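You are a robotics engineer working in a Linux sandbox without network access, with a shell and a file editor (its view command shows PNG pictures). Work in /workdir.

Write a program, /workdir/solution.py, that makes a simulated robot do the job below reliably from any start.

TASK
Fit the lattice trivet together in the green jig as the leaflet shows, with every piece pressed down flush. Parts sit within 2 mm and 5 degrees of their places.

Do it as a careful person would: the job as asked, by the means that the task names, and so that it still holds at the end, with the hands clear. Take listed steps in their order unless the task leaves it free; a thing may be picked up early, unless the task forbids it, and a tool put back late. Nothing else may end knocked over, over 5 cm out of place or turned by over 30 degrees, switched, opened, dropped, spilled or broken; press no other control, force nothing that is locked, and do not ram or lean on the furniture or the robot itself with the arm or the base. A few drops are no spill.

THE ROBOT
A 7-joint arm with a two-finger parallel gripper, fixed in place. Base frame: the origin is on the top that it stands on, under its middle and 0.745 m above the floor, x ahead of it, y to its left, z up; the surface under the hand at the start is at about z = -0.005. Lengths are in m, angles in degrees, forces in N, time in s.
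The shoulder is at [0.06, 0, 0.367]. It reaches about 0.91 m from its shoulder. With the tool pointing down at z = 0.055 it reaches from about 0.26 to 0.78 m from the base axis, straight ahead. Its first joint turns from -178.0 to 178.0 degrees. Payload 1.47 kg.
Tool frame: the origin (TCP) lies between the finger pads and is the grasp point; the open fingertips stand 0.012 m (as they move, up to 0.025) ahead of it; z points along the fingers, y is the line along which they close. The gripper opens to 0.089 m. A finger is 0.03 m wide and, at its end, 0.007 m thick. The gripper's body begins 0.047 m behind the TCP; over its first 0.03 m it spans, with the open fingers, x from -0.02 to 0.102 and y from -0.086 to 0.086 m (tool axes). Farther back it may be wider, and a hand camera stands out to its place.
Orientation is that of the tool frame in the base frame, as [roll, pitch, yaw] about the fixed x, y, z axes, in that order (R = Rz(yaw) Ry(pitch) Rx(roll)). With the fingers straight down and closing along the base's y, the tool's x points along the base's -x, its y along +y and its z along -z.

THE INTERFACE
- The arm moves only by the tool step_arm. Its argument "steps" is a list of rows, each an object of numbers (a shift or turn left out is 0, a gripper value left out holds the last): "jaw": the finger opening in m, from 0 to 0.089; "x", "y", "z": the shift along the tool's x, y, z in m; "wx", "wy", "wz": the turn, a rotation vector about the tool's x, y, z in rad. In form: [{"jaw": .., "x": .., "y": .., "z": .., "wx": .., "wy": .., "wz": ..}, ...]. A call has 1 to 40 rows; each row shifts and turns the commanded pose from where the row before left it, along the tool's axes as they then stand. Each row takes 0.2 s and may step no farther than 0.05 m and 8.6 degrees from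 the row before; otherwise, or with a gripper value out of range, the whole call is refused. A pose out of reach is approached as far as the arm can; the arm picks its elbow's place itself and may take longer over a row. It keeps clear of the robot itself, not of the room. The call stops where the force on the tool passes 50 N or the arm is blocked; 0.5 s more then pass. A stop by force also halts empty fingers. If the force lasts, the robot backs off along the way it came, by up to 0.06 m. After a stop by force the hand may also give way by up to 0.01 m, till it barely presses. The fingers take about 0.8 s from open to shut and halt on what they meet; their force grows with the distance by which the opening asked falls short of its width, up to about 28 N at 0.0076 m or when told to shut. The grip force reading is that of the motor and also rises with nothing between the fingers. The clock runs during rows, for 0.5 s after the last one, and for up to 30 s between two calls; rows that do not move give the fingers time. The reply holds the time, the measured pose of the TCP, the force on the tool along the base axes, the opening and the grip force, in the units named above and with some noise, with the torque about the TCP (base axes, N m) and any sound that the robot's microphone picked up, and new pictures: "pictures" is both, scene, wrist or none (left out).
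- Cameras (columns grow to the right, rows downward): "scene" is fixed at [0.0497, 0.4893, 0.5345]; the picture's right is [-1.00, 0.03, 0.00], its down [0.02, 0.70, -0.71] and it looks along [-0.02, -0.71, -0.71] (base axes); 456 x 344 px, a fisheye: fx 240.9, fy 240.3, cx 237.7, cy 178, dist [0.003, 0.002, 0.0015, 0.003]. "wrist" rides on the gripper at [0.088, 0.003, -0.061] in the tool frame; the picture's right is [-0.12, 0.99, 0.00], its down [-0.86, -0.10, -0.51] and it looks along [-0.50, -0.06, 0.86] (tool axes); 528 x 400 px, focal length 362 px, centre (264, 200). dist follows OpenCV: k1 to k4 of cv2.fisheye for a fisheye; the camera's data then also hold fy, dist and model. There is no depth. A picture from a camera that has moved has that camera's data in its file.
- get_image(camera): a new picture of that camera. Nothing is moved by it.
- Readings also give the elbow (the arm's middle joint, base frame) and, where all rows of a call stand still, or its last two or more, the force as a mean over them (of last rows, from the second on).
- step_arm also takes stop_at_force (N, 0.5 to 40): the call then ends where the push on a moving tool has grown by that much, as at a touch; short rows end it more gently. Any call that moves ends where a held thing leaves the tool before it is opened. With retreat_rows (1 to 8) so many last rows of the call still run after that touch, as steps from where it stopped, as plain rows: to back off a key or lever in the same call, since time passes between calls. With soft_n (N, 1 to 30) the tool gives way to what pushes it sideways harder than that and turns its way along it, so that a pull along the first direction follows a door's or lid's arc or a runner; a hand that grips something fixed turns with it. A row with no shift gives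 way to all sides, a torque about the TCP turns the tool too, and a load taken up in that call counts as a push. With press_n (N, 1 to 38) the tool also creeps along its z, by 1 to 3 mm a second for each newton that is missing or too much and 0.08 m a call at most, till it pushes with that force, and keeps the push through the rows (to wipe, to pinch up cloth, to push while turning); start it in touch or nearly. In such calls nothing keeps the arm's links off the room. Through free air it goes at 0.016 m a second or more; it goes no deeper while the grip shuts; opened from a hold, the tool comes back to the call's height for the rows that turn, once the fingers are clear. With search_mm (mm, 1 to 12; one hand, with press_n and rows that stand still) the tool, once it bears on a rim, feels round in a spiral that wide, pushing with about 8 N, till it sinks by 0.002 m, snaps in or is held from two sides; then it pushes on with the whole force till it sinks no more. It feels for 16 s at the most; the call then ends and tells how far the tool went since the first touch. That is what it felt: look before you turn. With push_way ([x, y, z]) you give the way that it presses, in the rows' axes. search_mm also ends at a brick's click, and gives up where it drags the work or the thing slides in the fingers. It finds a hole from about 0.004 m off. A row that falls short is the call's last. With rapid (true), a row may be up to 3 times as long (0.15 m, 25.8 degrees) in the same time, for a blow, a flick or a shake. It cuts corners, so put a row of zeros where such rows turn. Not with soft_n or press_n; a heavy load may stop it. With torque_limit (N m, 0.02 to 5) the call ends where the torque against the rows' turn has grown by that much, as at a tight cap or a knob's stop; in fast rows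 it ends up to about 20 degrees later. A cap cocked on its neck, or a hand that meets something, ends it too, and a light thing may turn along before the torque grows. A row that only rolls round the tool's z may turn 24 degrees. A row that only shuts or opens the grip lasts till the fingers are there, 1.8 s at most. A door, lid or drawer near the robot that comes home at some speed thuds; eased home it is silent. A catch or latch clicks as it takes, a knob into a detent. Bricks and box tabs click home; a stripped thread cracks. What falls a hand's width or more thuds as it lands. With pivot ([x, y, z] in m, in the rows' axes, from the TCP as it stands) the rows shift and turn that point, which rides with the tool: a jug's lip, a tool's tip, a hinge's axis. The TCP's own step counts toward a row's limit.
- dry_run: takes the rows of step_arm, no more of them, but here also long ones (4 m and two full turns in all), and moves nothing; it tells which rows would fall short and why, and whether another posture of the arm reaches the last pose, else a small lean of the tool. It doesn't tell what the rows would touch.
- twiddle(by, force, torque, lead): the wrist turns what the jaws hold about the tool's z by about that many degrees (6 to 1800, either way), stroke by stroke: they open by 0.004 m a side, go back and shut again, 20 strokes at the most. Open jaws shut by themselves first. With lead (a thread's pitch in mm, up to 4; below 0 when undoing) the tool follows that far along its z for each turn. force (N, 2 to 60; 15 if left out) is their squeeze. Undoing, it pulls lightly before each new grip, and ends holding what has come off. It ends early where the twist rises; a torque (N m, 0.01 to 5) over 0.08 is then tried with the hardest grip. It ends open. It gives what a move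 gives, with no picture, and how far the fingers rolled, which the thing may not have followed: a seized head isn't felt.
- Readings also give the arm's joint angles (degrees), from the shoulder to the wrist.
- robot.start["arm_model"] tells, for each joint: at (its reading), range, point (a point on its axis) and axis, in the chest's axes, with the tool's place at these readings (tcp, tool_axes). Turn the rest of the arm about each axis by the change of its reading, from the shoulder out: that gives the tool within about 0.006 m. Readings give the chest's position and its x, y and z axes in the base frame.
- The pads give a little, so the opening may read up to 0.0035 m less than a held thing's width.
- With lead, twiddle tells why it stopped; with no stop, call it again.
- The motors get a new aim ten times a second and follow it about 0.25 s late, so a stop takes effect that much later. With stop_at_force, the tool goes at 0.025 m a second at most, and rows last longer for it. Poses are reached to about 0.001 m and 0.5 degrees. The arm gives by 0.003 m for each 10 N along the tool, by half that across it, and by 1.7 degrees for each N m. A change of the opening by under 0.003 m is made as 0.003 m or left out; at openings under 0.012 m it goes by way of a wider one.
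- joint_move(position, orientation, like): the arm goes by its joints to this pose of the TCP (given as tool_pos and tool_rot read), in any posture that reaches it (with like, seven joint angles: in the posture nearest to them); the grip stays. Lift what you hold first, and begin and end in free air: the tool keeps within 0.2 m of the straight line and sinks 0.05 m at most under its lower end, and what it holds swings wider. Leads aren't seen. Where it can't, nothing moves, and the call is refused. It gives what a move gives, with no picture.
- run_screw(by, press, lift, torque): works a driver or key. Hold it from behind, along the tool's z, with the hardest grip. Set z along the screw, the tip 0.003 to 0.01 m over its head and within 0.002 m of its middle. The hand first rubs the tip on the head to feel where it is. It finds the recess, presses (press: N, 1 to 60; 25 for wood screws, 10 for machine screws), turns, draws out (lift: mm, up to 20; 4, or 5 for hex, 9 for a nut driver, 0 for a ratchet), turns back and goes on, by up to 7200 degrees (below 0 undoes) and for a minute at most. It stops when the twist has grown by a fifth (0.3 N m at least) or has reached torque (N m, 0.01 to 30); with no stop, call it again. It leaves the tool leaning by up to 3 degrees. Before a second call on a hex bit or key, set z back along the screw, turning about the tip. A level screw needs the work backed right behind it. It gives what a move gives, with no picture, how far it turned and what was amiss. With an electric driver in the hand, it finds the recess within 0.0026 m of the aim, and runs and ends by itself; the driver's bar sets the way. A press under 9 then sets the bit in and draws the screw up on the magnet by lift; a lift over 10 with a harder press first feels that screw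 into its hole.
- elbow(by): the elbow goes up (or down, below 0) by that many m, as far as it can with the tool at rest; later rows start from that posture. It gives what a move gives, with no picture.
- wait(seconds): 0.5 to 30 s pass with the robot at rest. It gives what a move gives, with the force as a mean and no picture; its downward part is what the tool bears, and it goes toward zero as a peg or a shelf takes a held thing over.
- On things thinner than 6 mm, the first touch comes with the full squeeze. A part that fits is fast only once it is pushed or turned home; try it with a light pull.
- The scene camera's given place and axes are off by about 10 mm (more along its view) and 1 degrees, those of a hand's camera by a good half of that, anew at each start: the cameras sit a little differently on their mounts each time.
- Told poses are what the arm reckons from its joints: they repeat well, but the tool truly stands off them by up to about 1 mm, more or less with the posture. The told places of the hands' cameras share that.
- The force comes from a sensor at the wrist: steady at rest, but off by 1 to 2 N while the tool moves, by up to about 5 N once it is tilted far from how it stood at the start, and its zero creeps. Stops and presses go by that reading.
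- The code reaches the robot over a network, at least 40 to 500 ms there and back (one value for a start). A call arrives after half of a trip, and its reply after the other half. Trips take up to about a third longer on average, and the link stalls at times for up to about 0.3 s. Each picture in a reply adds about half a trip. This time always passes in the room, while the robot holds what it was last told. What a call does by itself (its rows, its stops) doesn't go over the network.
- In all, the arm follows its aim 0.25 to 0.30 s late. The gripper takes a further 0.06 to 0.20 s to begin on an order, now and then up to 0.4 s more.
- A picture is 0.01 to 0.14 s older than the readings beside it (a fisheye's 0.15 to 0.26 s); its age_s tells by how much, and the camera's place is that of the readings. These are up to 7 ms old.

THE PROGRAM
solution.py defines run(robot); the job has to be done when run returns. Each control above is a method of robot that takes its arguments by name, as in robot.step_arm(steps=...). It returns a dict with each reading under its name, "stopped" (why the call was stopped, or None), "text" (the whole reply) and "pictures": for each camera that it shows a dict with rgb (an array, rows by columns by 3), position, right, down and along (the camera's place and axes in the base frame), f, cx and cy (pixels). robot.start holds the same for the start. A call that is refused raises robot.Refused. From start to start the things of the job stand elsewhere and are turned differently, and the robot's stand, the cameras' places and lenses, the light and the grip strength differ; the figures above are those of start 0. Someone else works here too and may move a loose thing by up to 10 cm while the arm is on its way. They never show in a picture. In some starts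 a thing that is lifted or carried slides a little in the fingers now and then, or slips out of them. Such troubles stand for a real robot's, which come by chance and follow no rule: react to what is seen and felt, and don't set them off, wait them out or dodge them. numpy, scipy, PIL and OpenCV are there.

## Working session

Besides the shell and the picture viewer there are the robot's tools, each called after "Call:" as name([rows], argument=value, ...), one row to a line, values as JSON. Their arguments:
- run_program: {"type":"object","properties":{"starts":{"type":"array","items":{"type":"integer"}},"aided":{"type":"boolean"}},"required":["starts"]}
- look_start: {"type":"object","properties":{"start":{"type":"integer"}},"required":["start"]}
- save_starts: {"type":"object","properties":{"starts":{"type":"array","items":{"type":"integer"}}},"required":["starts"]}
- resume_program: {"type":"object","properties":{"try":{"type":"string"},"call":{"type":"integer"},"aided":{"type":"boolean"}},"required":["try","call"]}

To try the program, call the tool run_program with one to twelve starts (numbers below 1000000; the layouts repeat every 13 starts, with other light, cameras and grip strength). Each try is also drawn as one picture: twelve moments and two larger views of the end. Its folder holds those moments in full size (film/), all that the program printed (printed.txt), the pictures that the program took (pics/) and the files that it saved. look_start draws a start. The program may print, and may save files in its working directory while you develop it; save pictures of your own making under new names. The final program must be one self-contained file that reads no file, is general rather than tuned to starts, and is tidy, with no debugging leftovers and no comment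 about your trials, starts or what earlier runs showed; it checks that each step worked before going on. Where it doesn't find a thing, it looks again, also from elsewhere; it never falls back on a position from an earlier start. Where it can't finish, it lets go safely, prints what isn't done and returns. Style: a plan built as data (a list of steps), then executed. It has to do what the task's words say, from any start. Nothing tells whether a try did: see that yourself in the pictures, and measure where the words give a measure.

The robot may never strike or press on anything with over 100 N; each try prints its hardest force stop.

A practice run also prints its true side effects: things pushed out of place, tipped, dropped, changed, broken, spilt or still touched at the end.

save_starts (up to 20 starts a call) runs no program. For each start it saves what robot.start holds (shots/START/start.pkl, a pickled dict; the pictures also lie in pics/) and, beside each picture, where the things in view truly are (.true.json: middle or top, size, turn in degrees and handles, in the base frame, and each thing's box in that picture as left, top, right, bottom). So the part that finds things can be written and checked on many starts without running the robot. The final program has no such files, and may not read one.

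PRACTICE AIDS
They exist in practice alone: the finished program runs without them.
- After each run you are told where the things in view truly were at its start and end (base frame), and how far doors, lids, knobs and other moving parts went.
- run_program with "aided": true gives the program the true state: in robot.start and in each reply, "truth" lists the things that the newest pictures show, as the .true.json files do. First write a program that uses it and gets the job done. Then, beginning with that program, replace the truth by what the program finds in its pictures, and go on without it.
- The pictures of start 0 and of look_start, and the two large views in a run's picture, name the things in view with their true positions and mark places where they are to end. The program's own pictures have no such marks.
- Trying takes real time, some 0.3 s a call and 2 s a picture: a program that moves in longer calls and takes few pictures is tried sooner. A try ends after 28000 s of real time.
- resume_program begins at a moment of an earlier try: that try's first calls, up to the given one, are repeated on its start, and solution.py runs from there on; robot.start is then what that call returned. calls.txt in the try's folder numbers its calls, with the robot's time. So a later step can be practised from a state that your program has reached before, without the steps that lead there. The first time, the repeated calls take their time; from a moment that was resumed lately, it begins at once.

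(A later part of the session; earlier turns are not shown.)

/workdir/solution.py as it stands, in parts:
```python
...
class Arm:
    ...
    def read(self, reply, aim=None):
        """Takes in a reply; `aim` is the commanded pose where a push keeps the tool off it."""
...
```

Call:
run_program(starts=[5208,6500,6501,6502,6503,6504,6505,6506,6507,6508,6509,6510])

```text
start 5208: the program ran to its end; ended at 825 s after 636 calls; force stops 0; side effects: none; picture: runs/081_start5208/film.png
truly, at the start (base frame, m): short trivet strip middle [0.731, -0.035, 0.014], turned 171.0 degrees; long trivet strip middle [0.776, -0.272, 0.014], turned -11.0 degrees; short trivet strip middle [0.715, -0.078, 0.014], turned 171.0 degrees; long trivet strip middle [0.767, -0.315, 0.014], turned -11.0 degrees; short trivet strip middle [0.709, -0.121, 0.014], turned 171.0 degrees; long trivet strip middle [0.758, -0.358, 0.014], turned -11.0 degrees; pale diagonal middle [0.277, -0.113, 0.014], turned -14.0 degrees; pale diagonal middle [0.266, -0.156, 0.014], turned -14.0 degrees; pale diagonal middle [0.256, -0.199, 0.014], turned -14.0 degrees; pale diagonal middle [0.245, -0.242, 0.014], turned -14.0 degrees; diagonal holder middle [0.261, -0.177, 0.004], turned 166.0 degrees; short strip holder middle [0.715, -0.078, 0.004], turned 171.0 degrees
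truly, at the end (base frame, m): short trivet strip middle [0.57, -0.303, 0.016], turned 97.0 degrees; long trivet strip middle [0.519, -0.309, 0.016], turned 7.0 degrees; short trivet strip middle [0.468, -0.314, 0.016], turned 97.0 degrees; long trivet strip middle [0.525, -0.359, 0.016], turned 7.0 degrees; short trivet strip middle [0.519, -0.308, 0.016], turned 97.0 degrees; long trivet strip middle [0.513, -0.258, 0.016], turned 7.0 degrees; pale diagonal middle [0.547, -0.331, 0.016], turned 51.0 degrees; pale diagonal middle [0.542, -0.28, 0.016], turned -39.0 degrees; pale diagonal middle [0.497, -0.337, 0.016], turned -38.0 degrees; pale diagonal middle [0.491, -0.287, 0.016], turned 51.0 degrees; leaflet middle [0.455, -0.529, 0.122], turned -173.0 degrees; long strip holder middle [0.767, -0.315, 0.004], turned 169.0 degrees; short strip holder middle [0.715, -0.078, 0.004], turned 171.0 degrees; diagonal holder middle [0.261, -0.177, 0.004], turned 166.0 degrees
The trivet is fitted together and pressed flush.

start 6500: the program ran to its end; ended at 960 s after 720 calls; force stops 0; side effects: none; picture: runs/081_start6500/film.png
truly, at the start (base frame, m): short trivet strip middle [0.699, -0.149, 0.014], turned -158.0 degrees; long trivet strip middle [0.712, -0.344, 0.014], turned 11.0 degrees; short trivet strip middle [0.716, -0.191, 0.014], turned -158.0 degrees; long trivet strip middle [0.72, -0.389, 0.014], turned 11.0 degrees; short trivet strip middle [0.71, -0.243, 0.014], turned -157.0 degrees; pale diagonal middle [0.311, -0.247, 0.014], turned -9.0 degrees; pale diagonal middle [0.303, -0.292, 0.014], turned -9.0 degrees; pale diagonal middle [0.296, -0.337, 0.014], turned -11.0 degrees; pale diagonal middle [0.289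, -0.382, 0.014], turned 172.0 degrees; diagonal holder middle [0.3, -0.315, 0.003], turned 171.0 degrees; leaflet middle [0.437, -0.553, 0.118], turned -175.0 degrees; short strip holder middle [0.716, -0.191, 0.003], turned -158.0 degrees
truly, at the end (base frame, m): short trivet strip middle [0.435, -0.352, 0.017], turned 93.0 degrees; long trivet strip middle [0.488, -0.348, 0.017], turned 4.0 degrees; short trivet strip middle [0.488, -0.348, 0.017], turned 93.0 degrees; long trivet strip middle [0.491, -0.401, 0.017], turned 4.0 degrees; short trivet strip middle [0.541, -0.345, 0.017], turned 94.0 degrees; long trivet strip middle [0.485, -0.295, 0.017], turned 4.0 degrees; pale diagonal middle [0.513, -0.32, 0.017], turned -42.0 degrees; pale diagonal middle [0.516, -0.373, 0.017], turned 49.0 degrees; pale diagonal middle [0.463, -0.376, 0.017], turned -41.0 degrees; pale diagonal middle [0.46, -0.324, 0.017], turned -131.0 degrees; leaflet middle [0.437, -0.553, 0.118], turned -175.0 degrees; diagonal holder middle [0.3, -0.314, 0.003], turned 171.0 degrees; long strip holder middle [0.718, -0.357, 0.003], turned -180.0 degrees; short strip holder middle [0.716, -0.192, 0.003], turned -158.0 degrees
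long strip 1: the arm stopped: stopped in row 7: the held thing left the tool; the commanded pose is now the measured one
The trivet is fitted together and pressed flush.

start 6501: the program ran to its end; ended at 1115 s after 680 calls; force stops 0; side effects: none; picture: runs/081_start6501/film.png
truly, at the start (base frame, m): short trivet strip middle [0.649, -0.16, 0.012], turned 166.0 degrees; long trivet strip middle [0.742, -0.436, 0.012], turned -33.0 degrees; short trivet strip middle [0.638, -0.204, 0.012], turned 166.0 degrees; long trivet strip middle [0.717, -0.474, 0.012], turned -33.0 degrees; short trivet strip middle [0.627, -0.249, 0.012], turned 166.0 degrees; long trivet strip middle [0.692, -0.513, 0.012], turned -33.0 degrees; pale diagonal middle [0.263, -0.15, 0.012], turned -10.0 degrees; pale diagonal middle [0.255, -0.195, 0.012], turned -10.0 degrees; pale diagonal middle [0.247, -0.24, 0.012], turned -10.0 degrees; pale diagonal middle [0.24, -0.286, 0.012], turned -10.0 degrees; diagonal holder middle [0.251, -0.218, 0.0], turned 170.0 degrees; leaflet middle [0.354, -0.611, 0.116], turned 179.0 degrees; short strip holder middle [0.638, -0.204, 0.0], turned 166.0 degrees
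truly, at the end (base frame, m): short trivet strip middle [0.388, -0.398, 0.014], turned 86.0 degrees; long trivet strip middle [0.441, -0.401, 0.014], turned -3.0 degrees; short trivet strip middle [0.441, -0.401, 0.014], turned 86.0 degrees; long trivet strip middle [0.438, -0.454, 0.014], turned -3.0 degrees; short trivet strip middle [0.494, -0.404, 0.014], turned 86.0 degrees; long trivet strip middle [0.445, -0.348, 0.014], turned -3.0 degrees; pale diagonal middle [0.466, -0.429, 0.014], turned 42.0 degrees; pale diagonal middle [0.47, -0.376, 0.014], turned -49.0 degrees; pale diagonal middle [0.413, -0.426, 0.014], turned -48.0 degrees; pale diagonal middle [0.416, -0.373, 0.014], turned 41.0 degrees; leaflet middle [0.354, -0.611, 0.116], turned 179.0 degrees; diagonal holder middle [0.251, -0.221, 0.0], turned 170.0 degrees; short strip holder middle [0.638, -0.205, 0.0], turned 165.0 degrees; long strip holder middle [0.726, -0.449, 0.0], turned 146.0 degrees
The trivet is fitted together and pressed flush.

start 6502: the program ran to its end; ended at 843 s after 665 calls; force stops 0; side effects: none; picture: runs/081_start6502/film.png
truly, at the start (base frame, m): short trivet strip middle [0.691, -0.203, 0.014], turned 180.0 degrees; long trivet strip middle [0.622, -0.462, 0.014], turned 21.0 degrees; short trivet strip middle [0.691, -0.249, 0.014], turned 180.0 degrees; long trivet strip middle [0.638, -0.505, 0.014], turned 21.0 degrees; short trivet strip middle [0.69, -0.294, 0.014], turned 180.0 degrees; long trivet strip middle [0.654, -0.547, 0.014], turned 21.0 degrees; pale diagonal middle [0.163, -0.265, 0.014], turned 21.0 degrees; pale diagonal middle [0.179, -0.308, 0.014], turned 21.0 degrees; pale diagonal middle [0.195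, -0.351, 0.014], turned 21.0 degrees; pale diagonal middle [0.211, -0.394, 0.014], turned 21.0 degrees; diagonal holder middle [0.187, -0.33, 0.002], turned -159.0 degrees; short strip holder middle [0.691, -0.249, 0.002], turned 180.0 degrees; long strip holder middle [0.638, -0.505, 0.002], turned -159.0 degrees; leaflet middle [0.233, -0.612, 0.126], turned 172.0 degrees
truly, at the end (base frame, m): short trivet strip middle [0.375, -0.413, 0.016], turned 84.0 degrees; long trivet strip middle [0.427, -0.419, 0.016], turned -6.0 degrees; short trivet strip middle [0.427, -0.419, 0.016], turned 84.0 degrees; long trivet strip middle [0.421, -0.472, 0.016], turned -6.0 degrees; short trivet strip middle [0.48, -0.425, 0.016], turned 84.0 degrees; long trivet strip middle [0.433, -0.366, 0.016], turned -6.0 degrees; pale diagonal middle [0.451, -0.449, 0.016], turned 38.0 degrees; pale diagonal middle [0.457, -0.395, 0.016], turned -51.0 degrees; pale diagonal middle [0.398, -0.443, 0.016], turned -51.0 degrees; pale diagonal middle [0.404, -0.39, 0.016], turned 39.0 degrees; long strip holder middle [0.633, -0.475, 0.002], turned -175.0 degrees; leaflet middle [0.233, -0.612, 0.126], turned 172.0 degrees; diagonal holder middle [0.187, -0.33, 0.002], turned -159.0 degrees; short strip holder middle [0.691, -0.249, 0.002], turned 180.0 degrees
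The trivet is fitted together and pressed flush.

start 6503: the program ran to its end; ended at 1245 s after 941 calls; force stops 0; side effects: none; picture: runs/081_start6503/film.png
truly, at the start (base frame, m): short trivet strip middle [0.6, -0.118, 0.018], turned 164.0 degrees; long trivet strip middle [0.678, -0.414, 0.018], turned 6.0 degrees; short trivet strip middle [0.588, -0.16, 0.018], turned 164.0 degrees; long trivet strip middle [0.683, -0.458, 0.018], turned 6.0 degrees; short trivet strip middle [0.576, -0.203, 0.018], turned 164.0 degrees; long trivet strip middle [0.688, -0.502, 0.018], turned 6.0 degrees; pale diagonal middle [0.254, -0.306, 0.018], turned -47.0 degrees; pale diagonal middle [0.222, -0.336, 0.018], turned -47.0 degrees; pale diagonal middle [0.19, -0.367, 0.018], turned -47.0 degrees; pale diagonal middle [0.158, -0.397, 0.018], turned -47.0 degrees; short strip holder middle [0.588, -0.16, 0.008], turned 164.0 degrees; diagonal holder middle [0.206, -0.351, 0.008], turned 133.0 degrees
truly, at the end (base frame, m): short trivet strip middle [0.458, -0.392, 0.02], turned 89.0 degrees; long trivet strip middle [0.458, -0.393, 0.02], turned -1.0 degrees; short trivet strip middle [0.408, -0.391, 0.02], turned 89.0 degrees; long trivet strip middle [0.457, -0.443, 0.02], turned -1.0 degrees; short trivet strip middle [0.509, -0.393, 0.02], turned 89.0 degrees; long trivet strip middle [0.459, -0.342, 0.02], turned -1.0 degrees; pale diagonal middle [0.483, -0.419, 0.02], turned 43.0 degrees; pale diagonal middle [0.484, -0.368, 0.02], turned -46.0 degrees; pale diagonal middle [0.432, -0.418, 0.02], turned -46.0 degrees; pale diagonal middle [0.433, -0.367, 0.02], turned 44.0 degrees; leaflet middle [0.334, -0.598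, 0.127], turned -178.0 degrees; long strip holder middle [0.683, -0.429, 0.008], turned 176.0 degrees; diagonal holder middle [0.206, -0.351, 0.008], turned 133.0 degrees; short strip holder middle [0.588, -0.161, 0.008], turned 164.0 degrees
short strip 2: the arm stopped: stopped in row 9: the held thing left the tool; the commanded pose is now the measured one
short strip 2: the piece isn't seen standing the right way up
The trivet is fitted together and pressed flush.

start 6504: the program ran to its end; ended at 994 s after 644 calls; force stops 0; side effects: none; picture: runs/081_start6504/film.png
truly, at the start (base frame, m): short trivet strip middle [0.163, 0.613, 0.017], turned -76.0 degrees; long trivet strip middle [0.406, 0.678, 0.017], turned 77.0 degrees; short trivet strip middle [0.205, 0.623, 0.017], turned -76.0 degrees; long trivet strip middle [0.448, 0.668, 0.017], turned 77.0 degrees; short trivet strip middle [0.247, 0.633, 0.017], turned -76.0 degrees; long trivet strip middle [0.49, 0.658, 0.017], turned 77.0 degrees; pale diagonal middle [0.188, 0.207, 0.017], turned 76.0 degrees; pale diagonal middle [0.23, 0.197, 0.017], turned 76.0 degrees; pale diagonal middle [0.272, 0.187, 0.017], turned 76.0 degrees; pale diagonal middle [0.314, 0.177, 0.017], turned 76.0 degrees; diagonal holder middle [0.251, 0.192, 0.007], turned -104.0 degrees; short strip holder middle [0.205, 0.623, 0.007], turned -76.0 degrees
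truly, at the end (base frame, m): short trivet strip middle [0.365, 0.355, 0.019], turned 177.0 degrees; long trivet strip middle [0.368, 0.405, 0.019], turned 87.0 degrees; short trivet strip middle [0.368, 0.405, 0.019], turned 177.0 degrees; long trivet strip middle [0.418, 0.402, 0.019], turned 87.0 degrees; short trivet strip middle [0.37, 0.455, 0.019], turned 177.0 degrees; long trivet strip middle [0.318, 0.407, 0.019], turned 87.0 degrees; pale diagonal middle [0.394, 0.429, 0.019], turned 132.0 degrees; pale diagonal middle [0.344, 0.431, 0.019], turned 42.0 degrees; pale diagonal middle [0.392, 0.379, 0.019], turned 43.0 degrees; pale diagonal middle [0.342, 0.381, 0.019], turned 132.0 degrees; leaflet middle [0.576, 0.354, 0.122], turned -96.0 degrees; diagonal holder middle [0.252, 0.192, 0.007], turned -103.0 degrees; short strip holder middle [0.205, 0.623, 0.007], turned -76.0 degrees; long strip holder middle [0.448, 0.668, 0.007], turned -103.0 degrees
The trivet is fitted together and pressed flush.

start 6505: the program ran to its end; ended at 800 s after 635 calls; force stops 0; side effects: none; picture: runs/081_start6505/film.png
truly, at the start (base frame, m): short trivet strip middle [0.602, -0.087, 0.014], turned -157.0 degrees; long trivet strip middle [0.729, -0.269, 0.014], turned 3.0 degrees; short trivet strip middle [0.608, -0.132, 0.014], turned -157.0 degrees; long trivet strip middle [0.732, -0.311, 0.014], turned 3.0 degrees; short trivet strip middle [0.635, -0.165, 0.014], turned -157.0 degrees; long trivet strip middle [0.734, -0.354, 0.014], turned 3.0 degrees; pale diagonal middle [0.247, -0.259, 0.014], turned -4.0 degrees; pale diagonal middle [0.244, -0.302, 0.014], turned -4.0 degrees; pale diagonal middle [0.241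, -0.344, 0.014], turned -4.0 degrees; pale diagonal middle [0.238, -0.387, 0.014], turned -4.0 degrees; leaflet middle [0.426, -0.55, 0.126], turned -177.0 degrees; diagonal holder middle [0.243, -0.323, 0.003], turned 176.0 degrees; short strip holder middle [0.618, -0.126, 0.003], turned -157.0 degrees
truly, at the end (base frame, m): short trivet strip middle [0.45, -0.335, 0.015], turned 96.0 degrees; long trivet strip middle [0.499, -0.33, 0.015], turned 6.0 degrees; short trivet strip middle [0.499, -0.33, 0.015], turned 96.0 degrees; long trivet strip middle [0.504, -0.379, 0.015], turned 6.0 degrees; short trivet strip middle [0.548, -0.324, 0.015], turned 96.0 degrees; long trivet strip middle [0.494, -0.281, 0.015], turned 6.0 degrees; pale diagonal middle [0.526, -0.352, 0.015], turned 51.0 degrees; pale diagonal middle [0.521, -0.302, 0.015], turned -39.0 degrees; pale diagonal middle [0.477, -0.357, 0.015], turned -38.0 degrees; pale diagonal middle [0.472, -0.308, 0.015], turned 51.0 degrees; leaflet middle [0.426, -0.55, 0.126], turned -177.0 degrees; long strip holder middle [0.732, -0.311, 0.003], turned -177.0 degrees; short strip holder middle [0.619, -0.126, 0.003], turned -156.0 degrees; diagonal holder middle [0.243, -0.323, 0.003], turned 176.0 degrees
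The trivet is fitted together and pressed flush.

start 6506: the program ran to its end; ended at 965 s after 663 calls; force stops 0; side effects: none; picture: runs/081_start6506/film.png
truly, at the start (base frame, m): short trivet strip middle [0.594, -0.237, 0.012], turned -161.0 degrees; long trivet strip middle [0.656, -0.481, 0.012], turned -9.0 degrees; short trivet strip middle [0.609, -0.282, 0.012], turned -161.0 degrees; long trivet strip middle [0.648, -0.528, 0.012], turned -9.0 degrees; short trivet strip middle [0.625, -0.327, 0.012], turned -161.0 degrees; long trivet strip middle [0.64, -0.575, 0.012], turned -9.0 degrees; pale diagonal middle [0.188, -0.278, 0.012], turned 171.0 degrees; pale diagonal middle [0.182, -0.325, 0.012], turned -8.0 degrees; pale diagonal middle [0.176, -0.372, 0.012], turned -8.0 degrees; pale diagonal middle [0.169, -0.419, 0.012], turned -8.0 degrees
truly, at the end (base frame, m): short trivet strip middle [0.313, -0.377, 0.014], turned 84.0 degrees; long trivet strip middle [0.367, -0.383, 0.014], turned -6.0 degrees; short trivet strip middle [0.367, -0.383, 0.014], turned 84.0 degrees; long trivet strip middle [0.361, -0.437, 0.014], turned -6.0 degrees; short trivet strip middle [0.422, -0.389, 0.014], turned 84.0 degrees; long trivet strip middle [0.373, -0.328, 0.014], turned -6.0 degrees; pale diagonal middle [0.392, -0.413, 0.014], turned -141.0 degrees; pale diagonal middle [0.398, -0.358, 0.014], turned -51.0 degrees; pale diagonal middle [0.337, -0.407, 0.014], turned -51.0 degrees; pale diagonal middle [0.343, -0.353, 0.014], turned 39.0 degrees; leaflet middle [0.234, -0.571, 0.118], turned 172.0 degrees; diagonal holder middle [0.178, -0.349, 0.0], turned 172.0 degrees; short strip holder middle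 [0.609, -0.282, 0.0], turned -161.0 degrees; long strip holder middle [0.652, -0.498, 0.0], turned 163.0 degrees; worn sleeve middle [-0.031, -0.275, 0.027], turned 141.0 degrees
The trivet is fitted together and pressed flush.

start 6507: the program ran to its end; ended at 852 s after 652 calls; force stops 0; side effects: none; picture: runs/081_start6507/film.png
truly, at the start (base frame, m): short trivet strip middle [0.572, 0.397, 0.011], turned -171.0 degrees; long trivet strip middle [0.816, 0.203, 0.011], turned 14.0 degrees; short trivet strip middle [0.578, 0.355, 0.011], turned -171.0 degrees; long trivet strip middle [0.826, 0.163, 0.011], turned 14.0 degrees; short trivet strip middle [0.584, 0.314, 0.011], turned -171.0 degrees; long trivet strip middle [0.837, 0.122, 0.011], turned 14.0 degrees; pale diagonal middle [0.318, 0.121, 0.011], turned 36.0 degrees; pale diagonal middle [0.342, 0.087, 0.011], turned 36.0 degrees; pale diagonal middle [0.367, 0.053, 0.011], turned 36.0 degrees; pale diagonal middle [0.391, 0.019, 0.011], turned 36.0 degrees; diagonal holder middle [0.355, 0.07, 0.001], turned -144.0 degrees; leaflet middle [0.7, -0.143, 0.118], turned -144.0 degrees; worn sleeve middle [0.248, -0.13, 0.03], turned -167.0 degrees
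truly, at the end (base frame, m): short trivet strip middle [0.655, 0.099, 0.013], turned 130.0 degrees; long trivet strip middle [0.618, 0.068, 0.013], turned 40.0 degrees; short trivet strip middle [0.618, 0.068, 0.013], turned 130.0 degrees; long trivet strip middle [0.649, 0.031, 0.013], turned 40.0 degrees; short trivet strip middle [0.581, 0.037, 0.013], turned 130.0 degrees; long trivet strip middle [0.587, 0.105, 0.013], turned 40.0 degrees; pale diagonal middle [0.652, 0.065, 0.013], turned 85.0 degrees; pale diagonal middle [0.621, 0.103, 0.013], turned -5.0 degrees; pale diagonal middle [0.615, 0.034, 0.013], turned -5.0 degrees; pale diagonal middle [0.584, 0.071, 0.013], turned 84.0 degrees; leaflet middle [0.7, -0.143, 0.118], turned -144.0 degrees; diagonal holder middle [0.354, 0.07, 0.001], turned -144.0 degrees; long strip holder middle [0.826, 0.162, 0.001], turned -166.0 degrees; short strip holder middle [0.579, 0.355, 0.001], turned -172.0 degrees; worn sleeve middle [0.248, -0.13, 0.03], turned -167.0 degrees
The trivet is fitted together and pressed flush.

start 6508: the program ran to its end; ended at 1111 s after 646 calls; force stops 0; side effects: none; picture: runs/081_start6508/film.png
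truly, at the start (base frame, m): short trivet strip middle [0.731, -0.035, 0.014], turned 171.0 degrees; long trivet strip middle [0.776, -0.272, 0.014], turned -11.0 degrees; short trivet strip middle [0.715, -0.078, 0.014], turned 171.0 degrees; long trivet strip middle [0.767, -0.315, 0.014], turned -11.0 degrees; short trivet strip middle [0.709, -0.121, 0.014], turned 171.0 degrees; long trivet strip middle [0.758, -0.358, 0.014], turned -11.0 degrees; pale diagonal middle [0.277, -0.113, 0.014], turned -14.0 degrees; pale diagonal middle [0.266, -0.156, 0.014], turned -14.0 degrees; pale diagonal middle [0.256, -0.199, 0.014], turned -14.0 degrees; pale diagonal middle [0.245, -0.242, 0.014], turned -14.0 degrees; diagonal holder middle [0.261, -0.177, 0.004], turned 166.0 degrees; worn sleeve middle [0.022, -0.286, 0.031], turned 147.0 degrees; leaflet middle [0.455, -0.529, 0.122], turned -173.0 degrees; drum washer middle [-0.127, -0.292, 0.113], turned -173.0 degrees
truly, at the end (base frame, m): short trivet strip middle [0.57, -0.303, 0.016], turned 97.0 degrees; long trivet strip middle [0.519, -0.309, 0.016], turned 7.0 degrees; short trivet strip middle [0.519, -0.309, 0.016], turned 97.0 degrees; long trivet strip middle [0.525, -0.36, 0.016], turned 7.0 degrees; short trivet strip middle [0.468, -0.315, 0.016], turned 97.0 degrees; long trivet strip middle [0.513, -0.258, 0.016], turned 7.0 degrees; pale diagonal middle [0.548, -0.331, 0.016], turned 51.0 degrees; pale diagonal middle [0.542, -0.28, 0.016], turned -39.0 degrees; pale diagonal middle [0.497, -0.337, 0.016], turned -38.0 degrees; pale diagonal middle [0.491, -0.286, 0.016], turned 52.0 degrees; leaflet middle [0.455, -0.529, 0.122], turned -173.0 degrees; long strip holder middle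 [0.767, -0.315, 0.004], turned 169.0 degrees; short strip holder middle [0.715, -0.077, 0.004], turned 171.0 degrees; diagonal holder middle [0.261, -0.177, 0.004], turned 166.0 degrees
The trivet is fitted together and pressed flush.

start 6509: the program ran to its end; ended at 966 s after 635 calls; force stops 0; side effects: none; picture: runs/081_start6509/film.png
truly, at the start (base frame, m): short trivet strip middle [0.694, -0.119, 0.014], turned 168.0 degrees; long trivet strip middle [0.699, -0.373, 0.014], turned -9.0 degrees; short trivet strip middle [0.685, -0.161, 0.014], turned 168.0 degrees; long trivet strip middle [0.692, -0.415, 0.014], turned -9.0 degrees; short trivet strip middle [0.67, -0.202, 0.014], turned 168.0 degrees; long trivet strip middle [0.685, -0.458, 0.014], turned -9.0 degrees; pale diagonal middle [0.247, -0.228, 0.014], turned -38.0 degrees; pale diagonal middle [0.221, -0.262, 0.014], turned -38.0 degrees; short strip holder middle [0.685, -0.161, 0.004], turned 168.0 degrees
truly, at the end (base frame, m): short trivet strip middle [0.507, -0.371, 0.016], turned 90.0 degrees; long trivet strip middle [0.457, -0.372, 0.016], turned 0.0 degrees; short trivet strip middle [0.457, -0.372, 0.016], turned 90.0 degrees; long trivet strip middle [0.458, -0.421, 0.016], turned 0.0 degrees; short trivet strip middle [0.408, -0.372, 0.016], turned 90.0 degrees; long trivet strip middle [0.457, -0.322, 0.016], turned 0.0 degrees; pale diagonal middle [0.482, -0.396, 0.016], turned 45.0 degrees; pale diagonal middle [0.482, -0.347, 0.016], turned -45.0 degrees; pale diagonal middle [0.433, -0.397, 0.016], turned -44.0 degrees; pale diagonal middle [0.433, -0.347, 0.016], turned -135.0 degrees; leaflet middle [0.35, -0.591,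 0.123], turned 180.0 degrees; long strip holder middle [0.692, -0.415, 0.004], turned 171.0 degrees; diagonal holder middle [0.208, -0.279, 0.004], turned 142.0 degrees; short strip holder middle [0.685, -0.161, 0.004], turned 168.0 degrees
The trivet is fitted together and pressed flush.

start 6510: the program ran to its end; ended at 1168 s after 669 calls; force stops 0; side effects: none; picture: runs/081_start6510/film.png
truly, at the start (base frame, m): short trivet strip middle [0.612, -0.088, 0.016], turned -150.0 degrees; long trivet strip middle [0.764, -0.341, 0.016], turned -6.0 degrees; short trivet strip middle [0.635, -0.129, 0.016], turned -150.0 degrees; long trivet strip middle [0.759, -0.387, 0.016], turned -6.0 degrees; short trivet strip middle [0.658, -0.169, 0.016], turned -150.0 degrees; long trivet strip middle [0.755, -0.433, 0.016], turned -6.0 degrees; pale diagonal middle [0.317, -0.115, 0.016], turned -4.0 degrees; pale diagonal middle [0.314, -0.161, 0.016], turned -3.0 degrees; pale diagonal middle [0.31, -0.207, 0.016], turned -4.0 degrees; pale diagonal middle [0.307, -0.253, 0.016], turned -4.0 degrees; diagonal holder middle [0.312, -0.184, 0.005], turned 176.0 degrees; leaflet middle [0.386, -0.545, 0.12], turned 176.0 degrees; short strip holder middle [0.635, -0.129, 0.005], turned -150.0 degrees
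truly, at the end (base frame, m): short trivet strip middle [0.44, -0.349, 0.018], turned 92.0 degrees; long trivet strip middle [0.494, -0.347, 0.018], turned 2.0 degrees; short trivet strip middle [0.494, -0.347, 0.018], turned 92.0 degrees; long trivet strip middle [0.496, -0.4, 0.018], turned 2.0 degrees; short trivet strip middle [0.547, -0.345, 0.018], turned 92.0 degrees; long trivet strip middle [0.492, -0.294, 0.018], turned 2.0 degrees; pale diagonal middle [0.522, -0.373, 0.018], turned 47.0 degrees; pale diagonal middle [0.52, -0.319, 0.018], turned -43.0 degrees; pale diagonal middle [0.468, -0.375, 0.018], turned -43.0 degrees; pale diagonal middle [0.466, -0.321, 0.018], turned 47.0 degrees; leaflet middle [0.386, -0.545, 0.12], turned 176.0 degrees; diagonal holder middle [0.312, -0.185, 0.005], turned 176.0 degrees; long strip holder middle [0.761, -0.357, 0.005], turned 168.0 degrees; short strip holder middle [0.635, -0.129, 0.005], turned -151.0 degrees
The trivet is fitted together and pressed flush.
```

```bash
cd /workdir && python3 - <<'E'
import re
s=open('/tmp/chk.py').read()
new='''D={
5208:("570,-303,16,97;468,-314,16,97;519,-308,16,97","519,-309,16,7;525,-359,16,7;513,-258,16,7","547,-331,16,51;542,-280,16,-39;497,-337,16,-38;491,-287,16,51"),
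6500:("435,-352,17,93;488,-348,17,93;541,-345,17,94","488,-348,17,4;491,-401,17,4;485,-295,17,4","513,-320,17,-42;516,-373,17,49;463,-376,17,-41;460,-324,17,-131"),
6501:("388,-398,14,86;441,-401,14,86;494,-404,14,86","441,-401,14,-3;438,-454,14,-3;445,-348,14,-3","466,-429,14,42;470,-376,14,-49;413,-426,14,-48;416,-373,14,41"),
6502:("375,-413,16,84;427,-419,16,84;480,-425,16,84","427,-419,16,-6;421,-472,16,-6;433,-366,16,-6","451,-449,16,38;457,-395,16,-51;398,-443,16,-51;404,-390,16,39"),
6503:("458,-392,20,89;408,-391,20,89;509,-393,20,89","458,-393,20,-1;457,-443,20,-1;459,-342,20,-1","483,-419,20,43;484,-368,20,-46;432,-418,20,-46;433,-367,20,44"),
6504:("365,355,19,177;368,405,19,177;370,455,19,177","368,405,19,87;418,402,19,87;318,407,19,87","394,429,19,132;344,431,19,42;392,379,19,43;342,381,19,132"),
6505:("450,-335,15,96;499,-330,15,96;548,-324,15,96","499,-330,15,6;504,-379,15,6;494,-281,15,6","526,-352,15,51;521,-302,15,-39;477,-357,15,-38;472,-308,15,51"),
6506:("313,-377,14,84;367,-383,14,84;422,-389,14,84","367,-383,14,-6;361,-437,14,-6;373,-328,14,-6","392,-413,14,-141;398,-358,14,-51;337,-407,14,-51;343,-353,14,39"),
6507:("655,99,13,130;618,68,13,130;581,37,13,130","618,68,13,40;649,31,13,40;587,105,13,40","652,65,13,85;621,103,13,-5;615,34,13,-5;584,71,13,84"),
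6508:("570,-303,16,97;519,-309,16,97;468,-315,16,97","519,-309,16,7;525,-360,16,7;513,-258,16,7","548,-331,16,51;542,-280,16,-39;497,-337,16,-38;491,-286,16,52"),
6509:("507,-371,16,90;457,-372,16,90;408,-372,16,90","457,-372,16,0;458,-421,16,0;457,-322,16,0","482,-396,16,45;482,-347,16,-45;433,-397,16,-44;433,-347,16,-135"),
6510:("440,-349,18,92;494,-347,18,92;547,-345,18,92","494,-347,18,2;496,-400,18,2;492,-294,18,2","522,-373,18,47;520,-319,18,-43;468,-375,18,-43;466,-321,18,47"),
}
'''
exec(re.sub(r'D=\{.*?\n\}\n',new,s,flags=re.S))
import glob,cv2
T=[]
for R in sorted(glob.glob('runs/081_*')):
    a=cv2.resize(cv2.imread(sorted(glob.glob(R+'/pics/*wrist.png'),key=lambda f:int(f.split('/')[-1].split('_')[0]))[-1]),(330,250),interpolation=cv2.INTER_AREA);cv2.putText(a,R[-4:],(5,20),0,0.6,(0,255,255),2);T.append(a)
cv2.imwrite('/tmp/ends081.png',np.vstack([np.hstack(T[i:i+4]) for i in (0,4,8)]))
E
cmp solution.py runs/081_start6510/solution.py && echo same; grep -c "truth\|open(\|imwrite" solution.py
```

```text
5208 seats 10 max xy 0.8 mm z spread 0.0 max ang 0.6
6500 seats 10 max xy 0.6 mm z spread 0.0 max ang 0.5
6501 seats 10 max xy 0.6 mm z spread 0.0 max ang 0.5
6502 seats 10 max xy 0.7 mm z spread 0.0 max ang 0.6
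6503 seats 10 max xy 0.8 mm z spread 0.0 max ang 0.9
6504 seats 10 max xy 0.6 mm z spread 0.0 max ang 0.7
6505 seats 10 max xy 0.6 mm z spread 0.0 max ang 0.9
6506 seats 10 max xy 0.6 mm z spread 0.0 max ang 0.2
6507 seats 10 max xy 0.8 mm z spread 0.0 max ang 1.0
6508 seats 10 max xy 0.4 mm z spread 0.0 max ang 0.7
6509 seats 10 max xy 0.6 mm z spread 0.0 max ang 0.5
6510 seats 10 max xy 0.5 mm z spread 0.0 max ang 0.1
same
0
```

View /tmp/ends081.png

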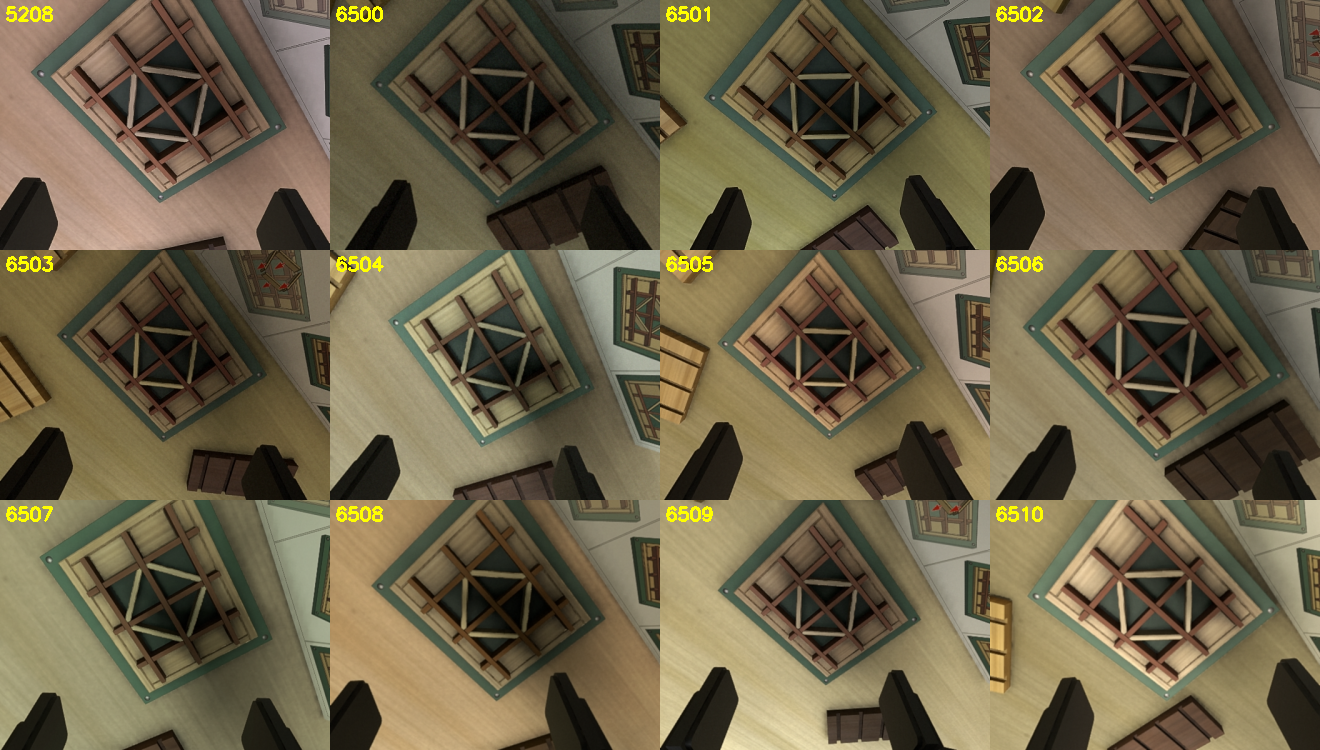

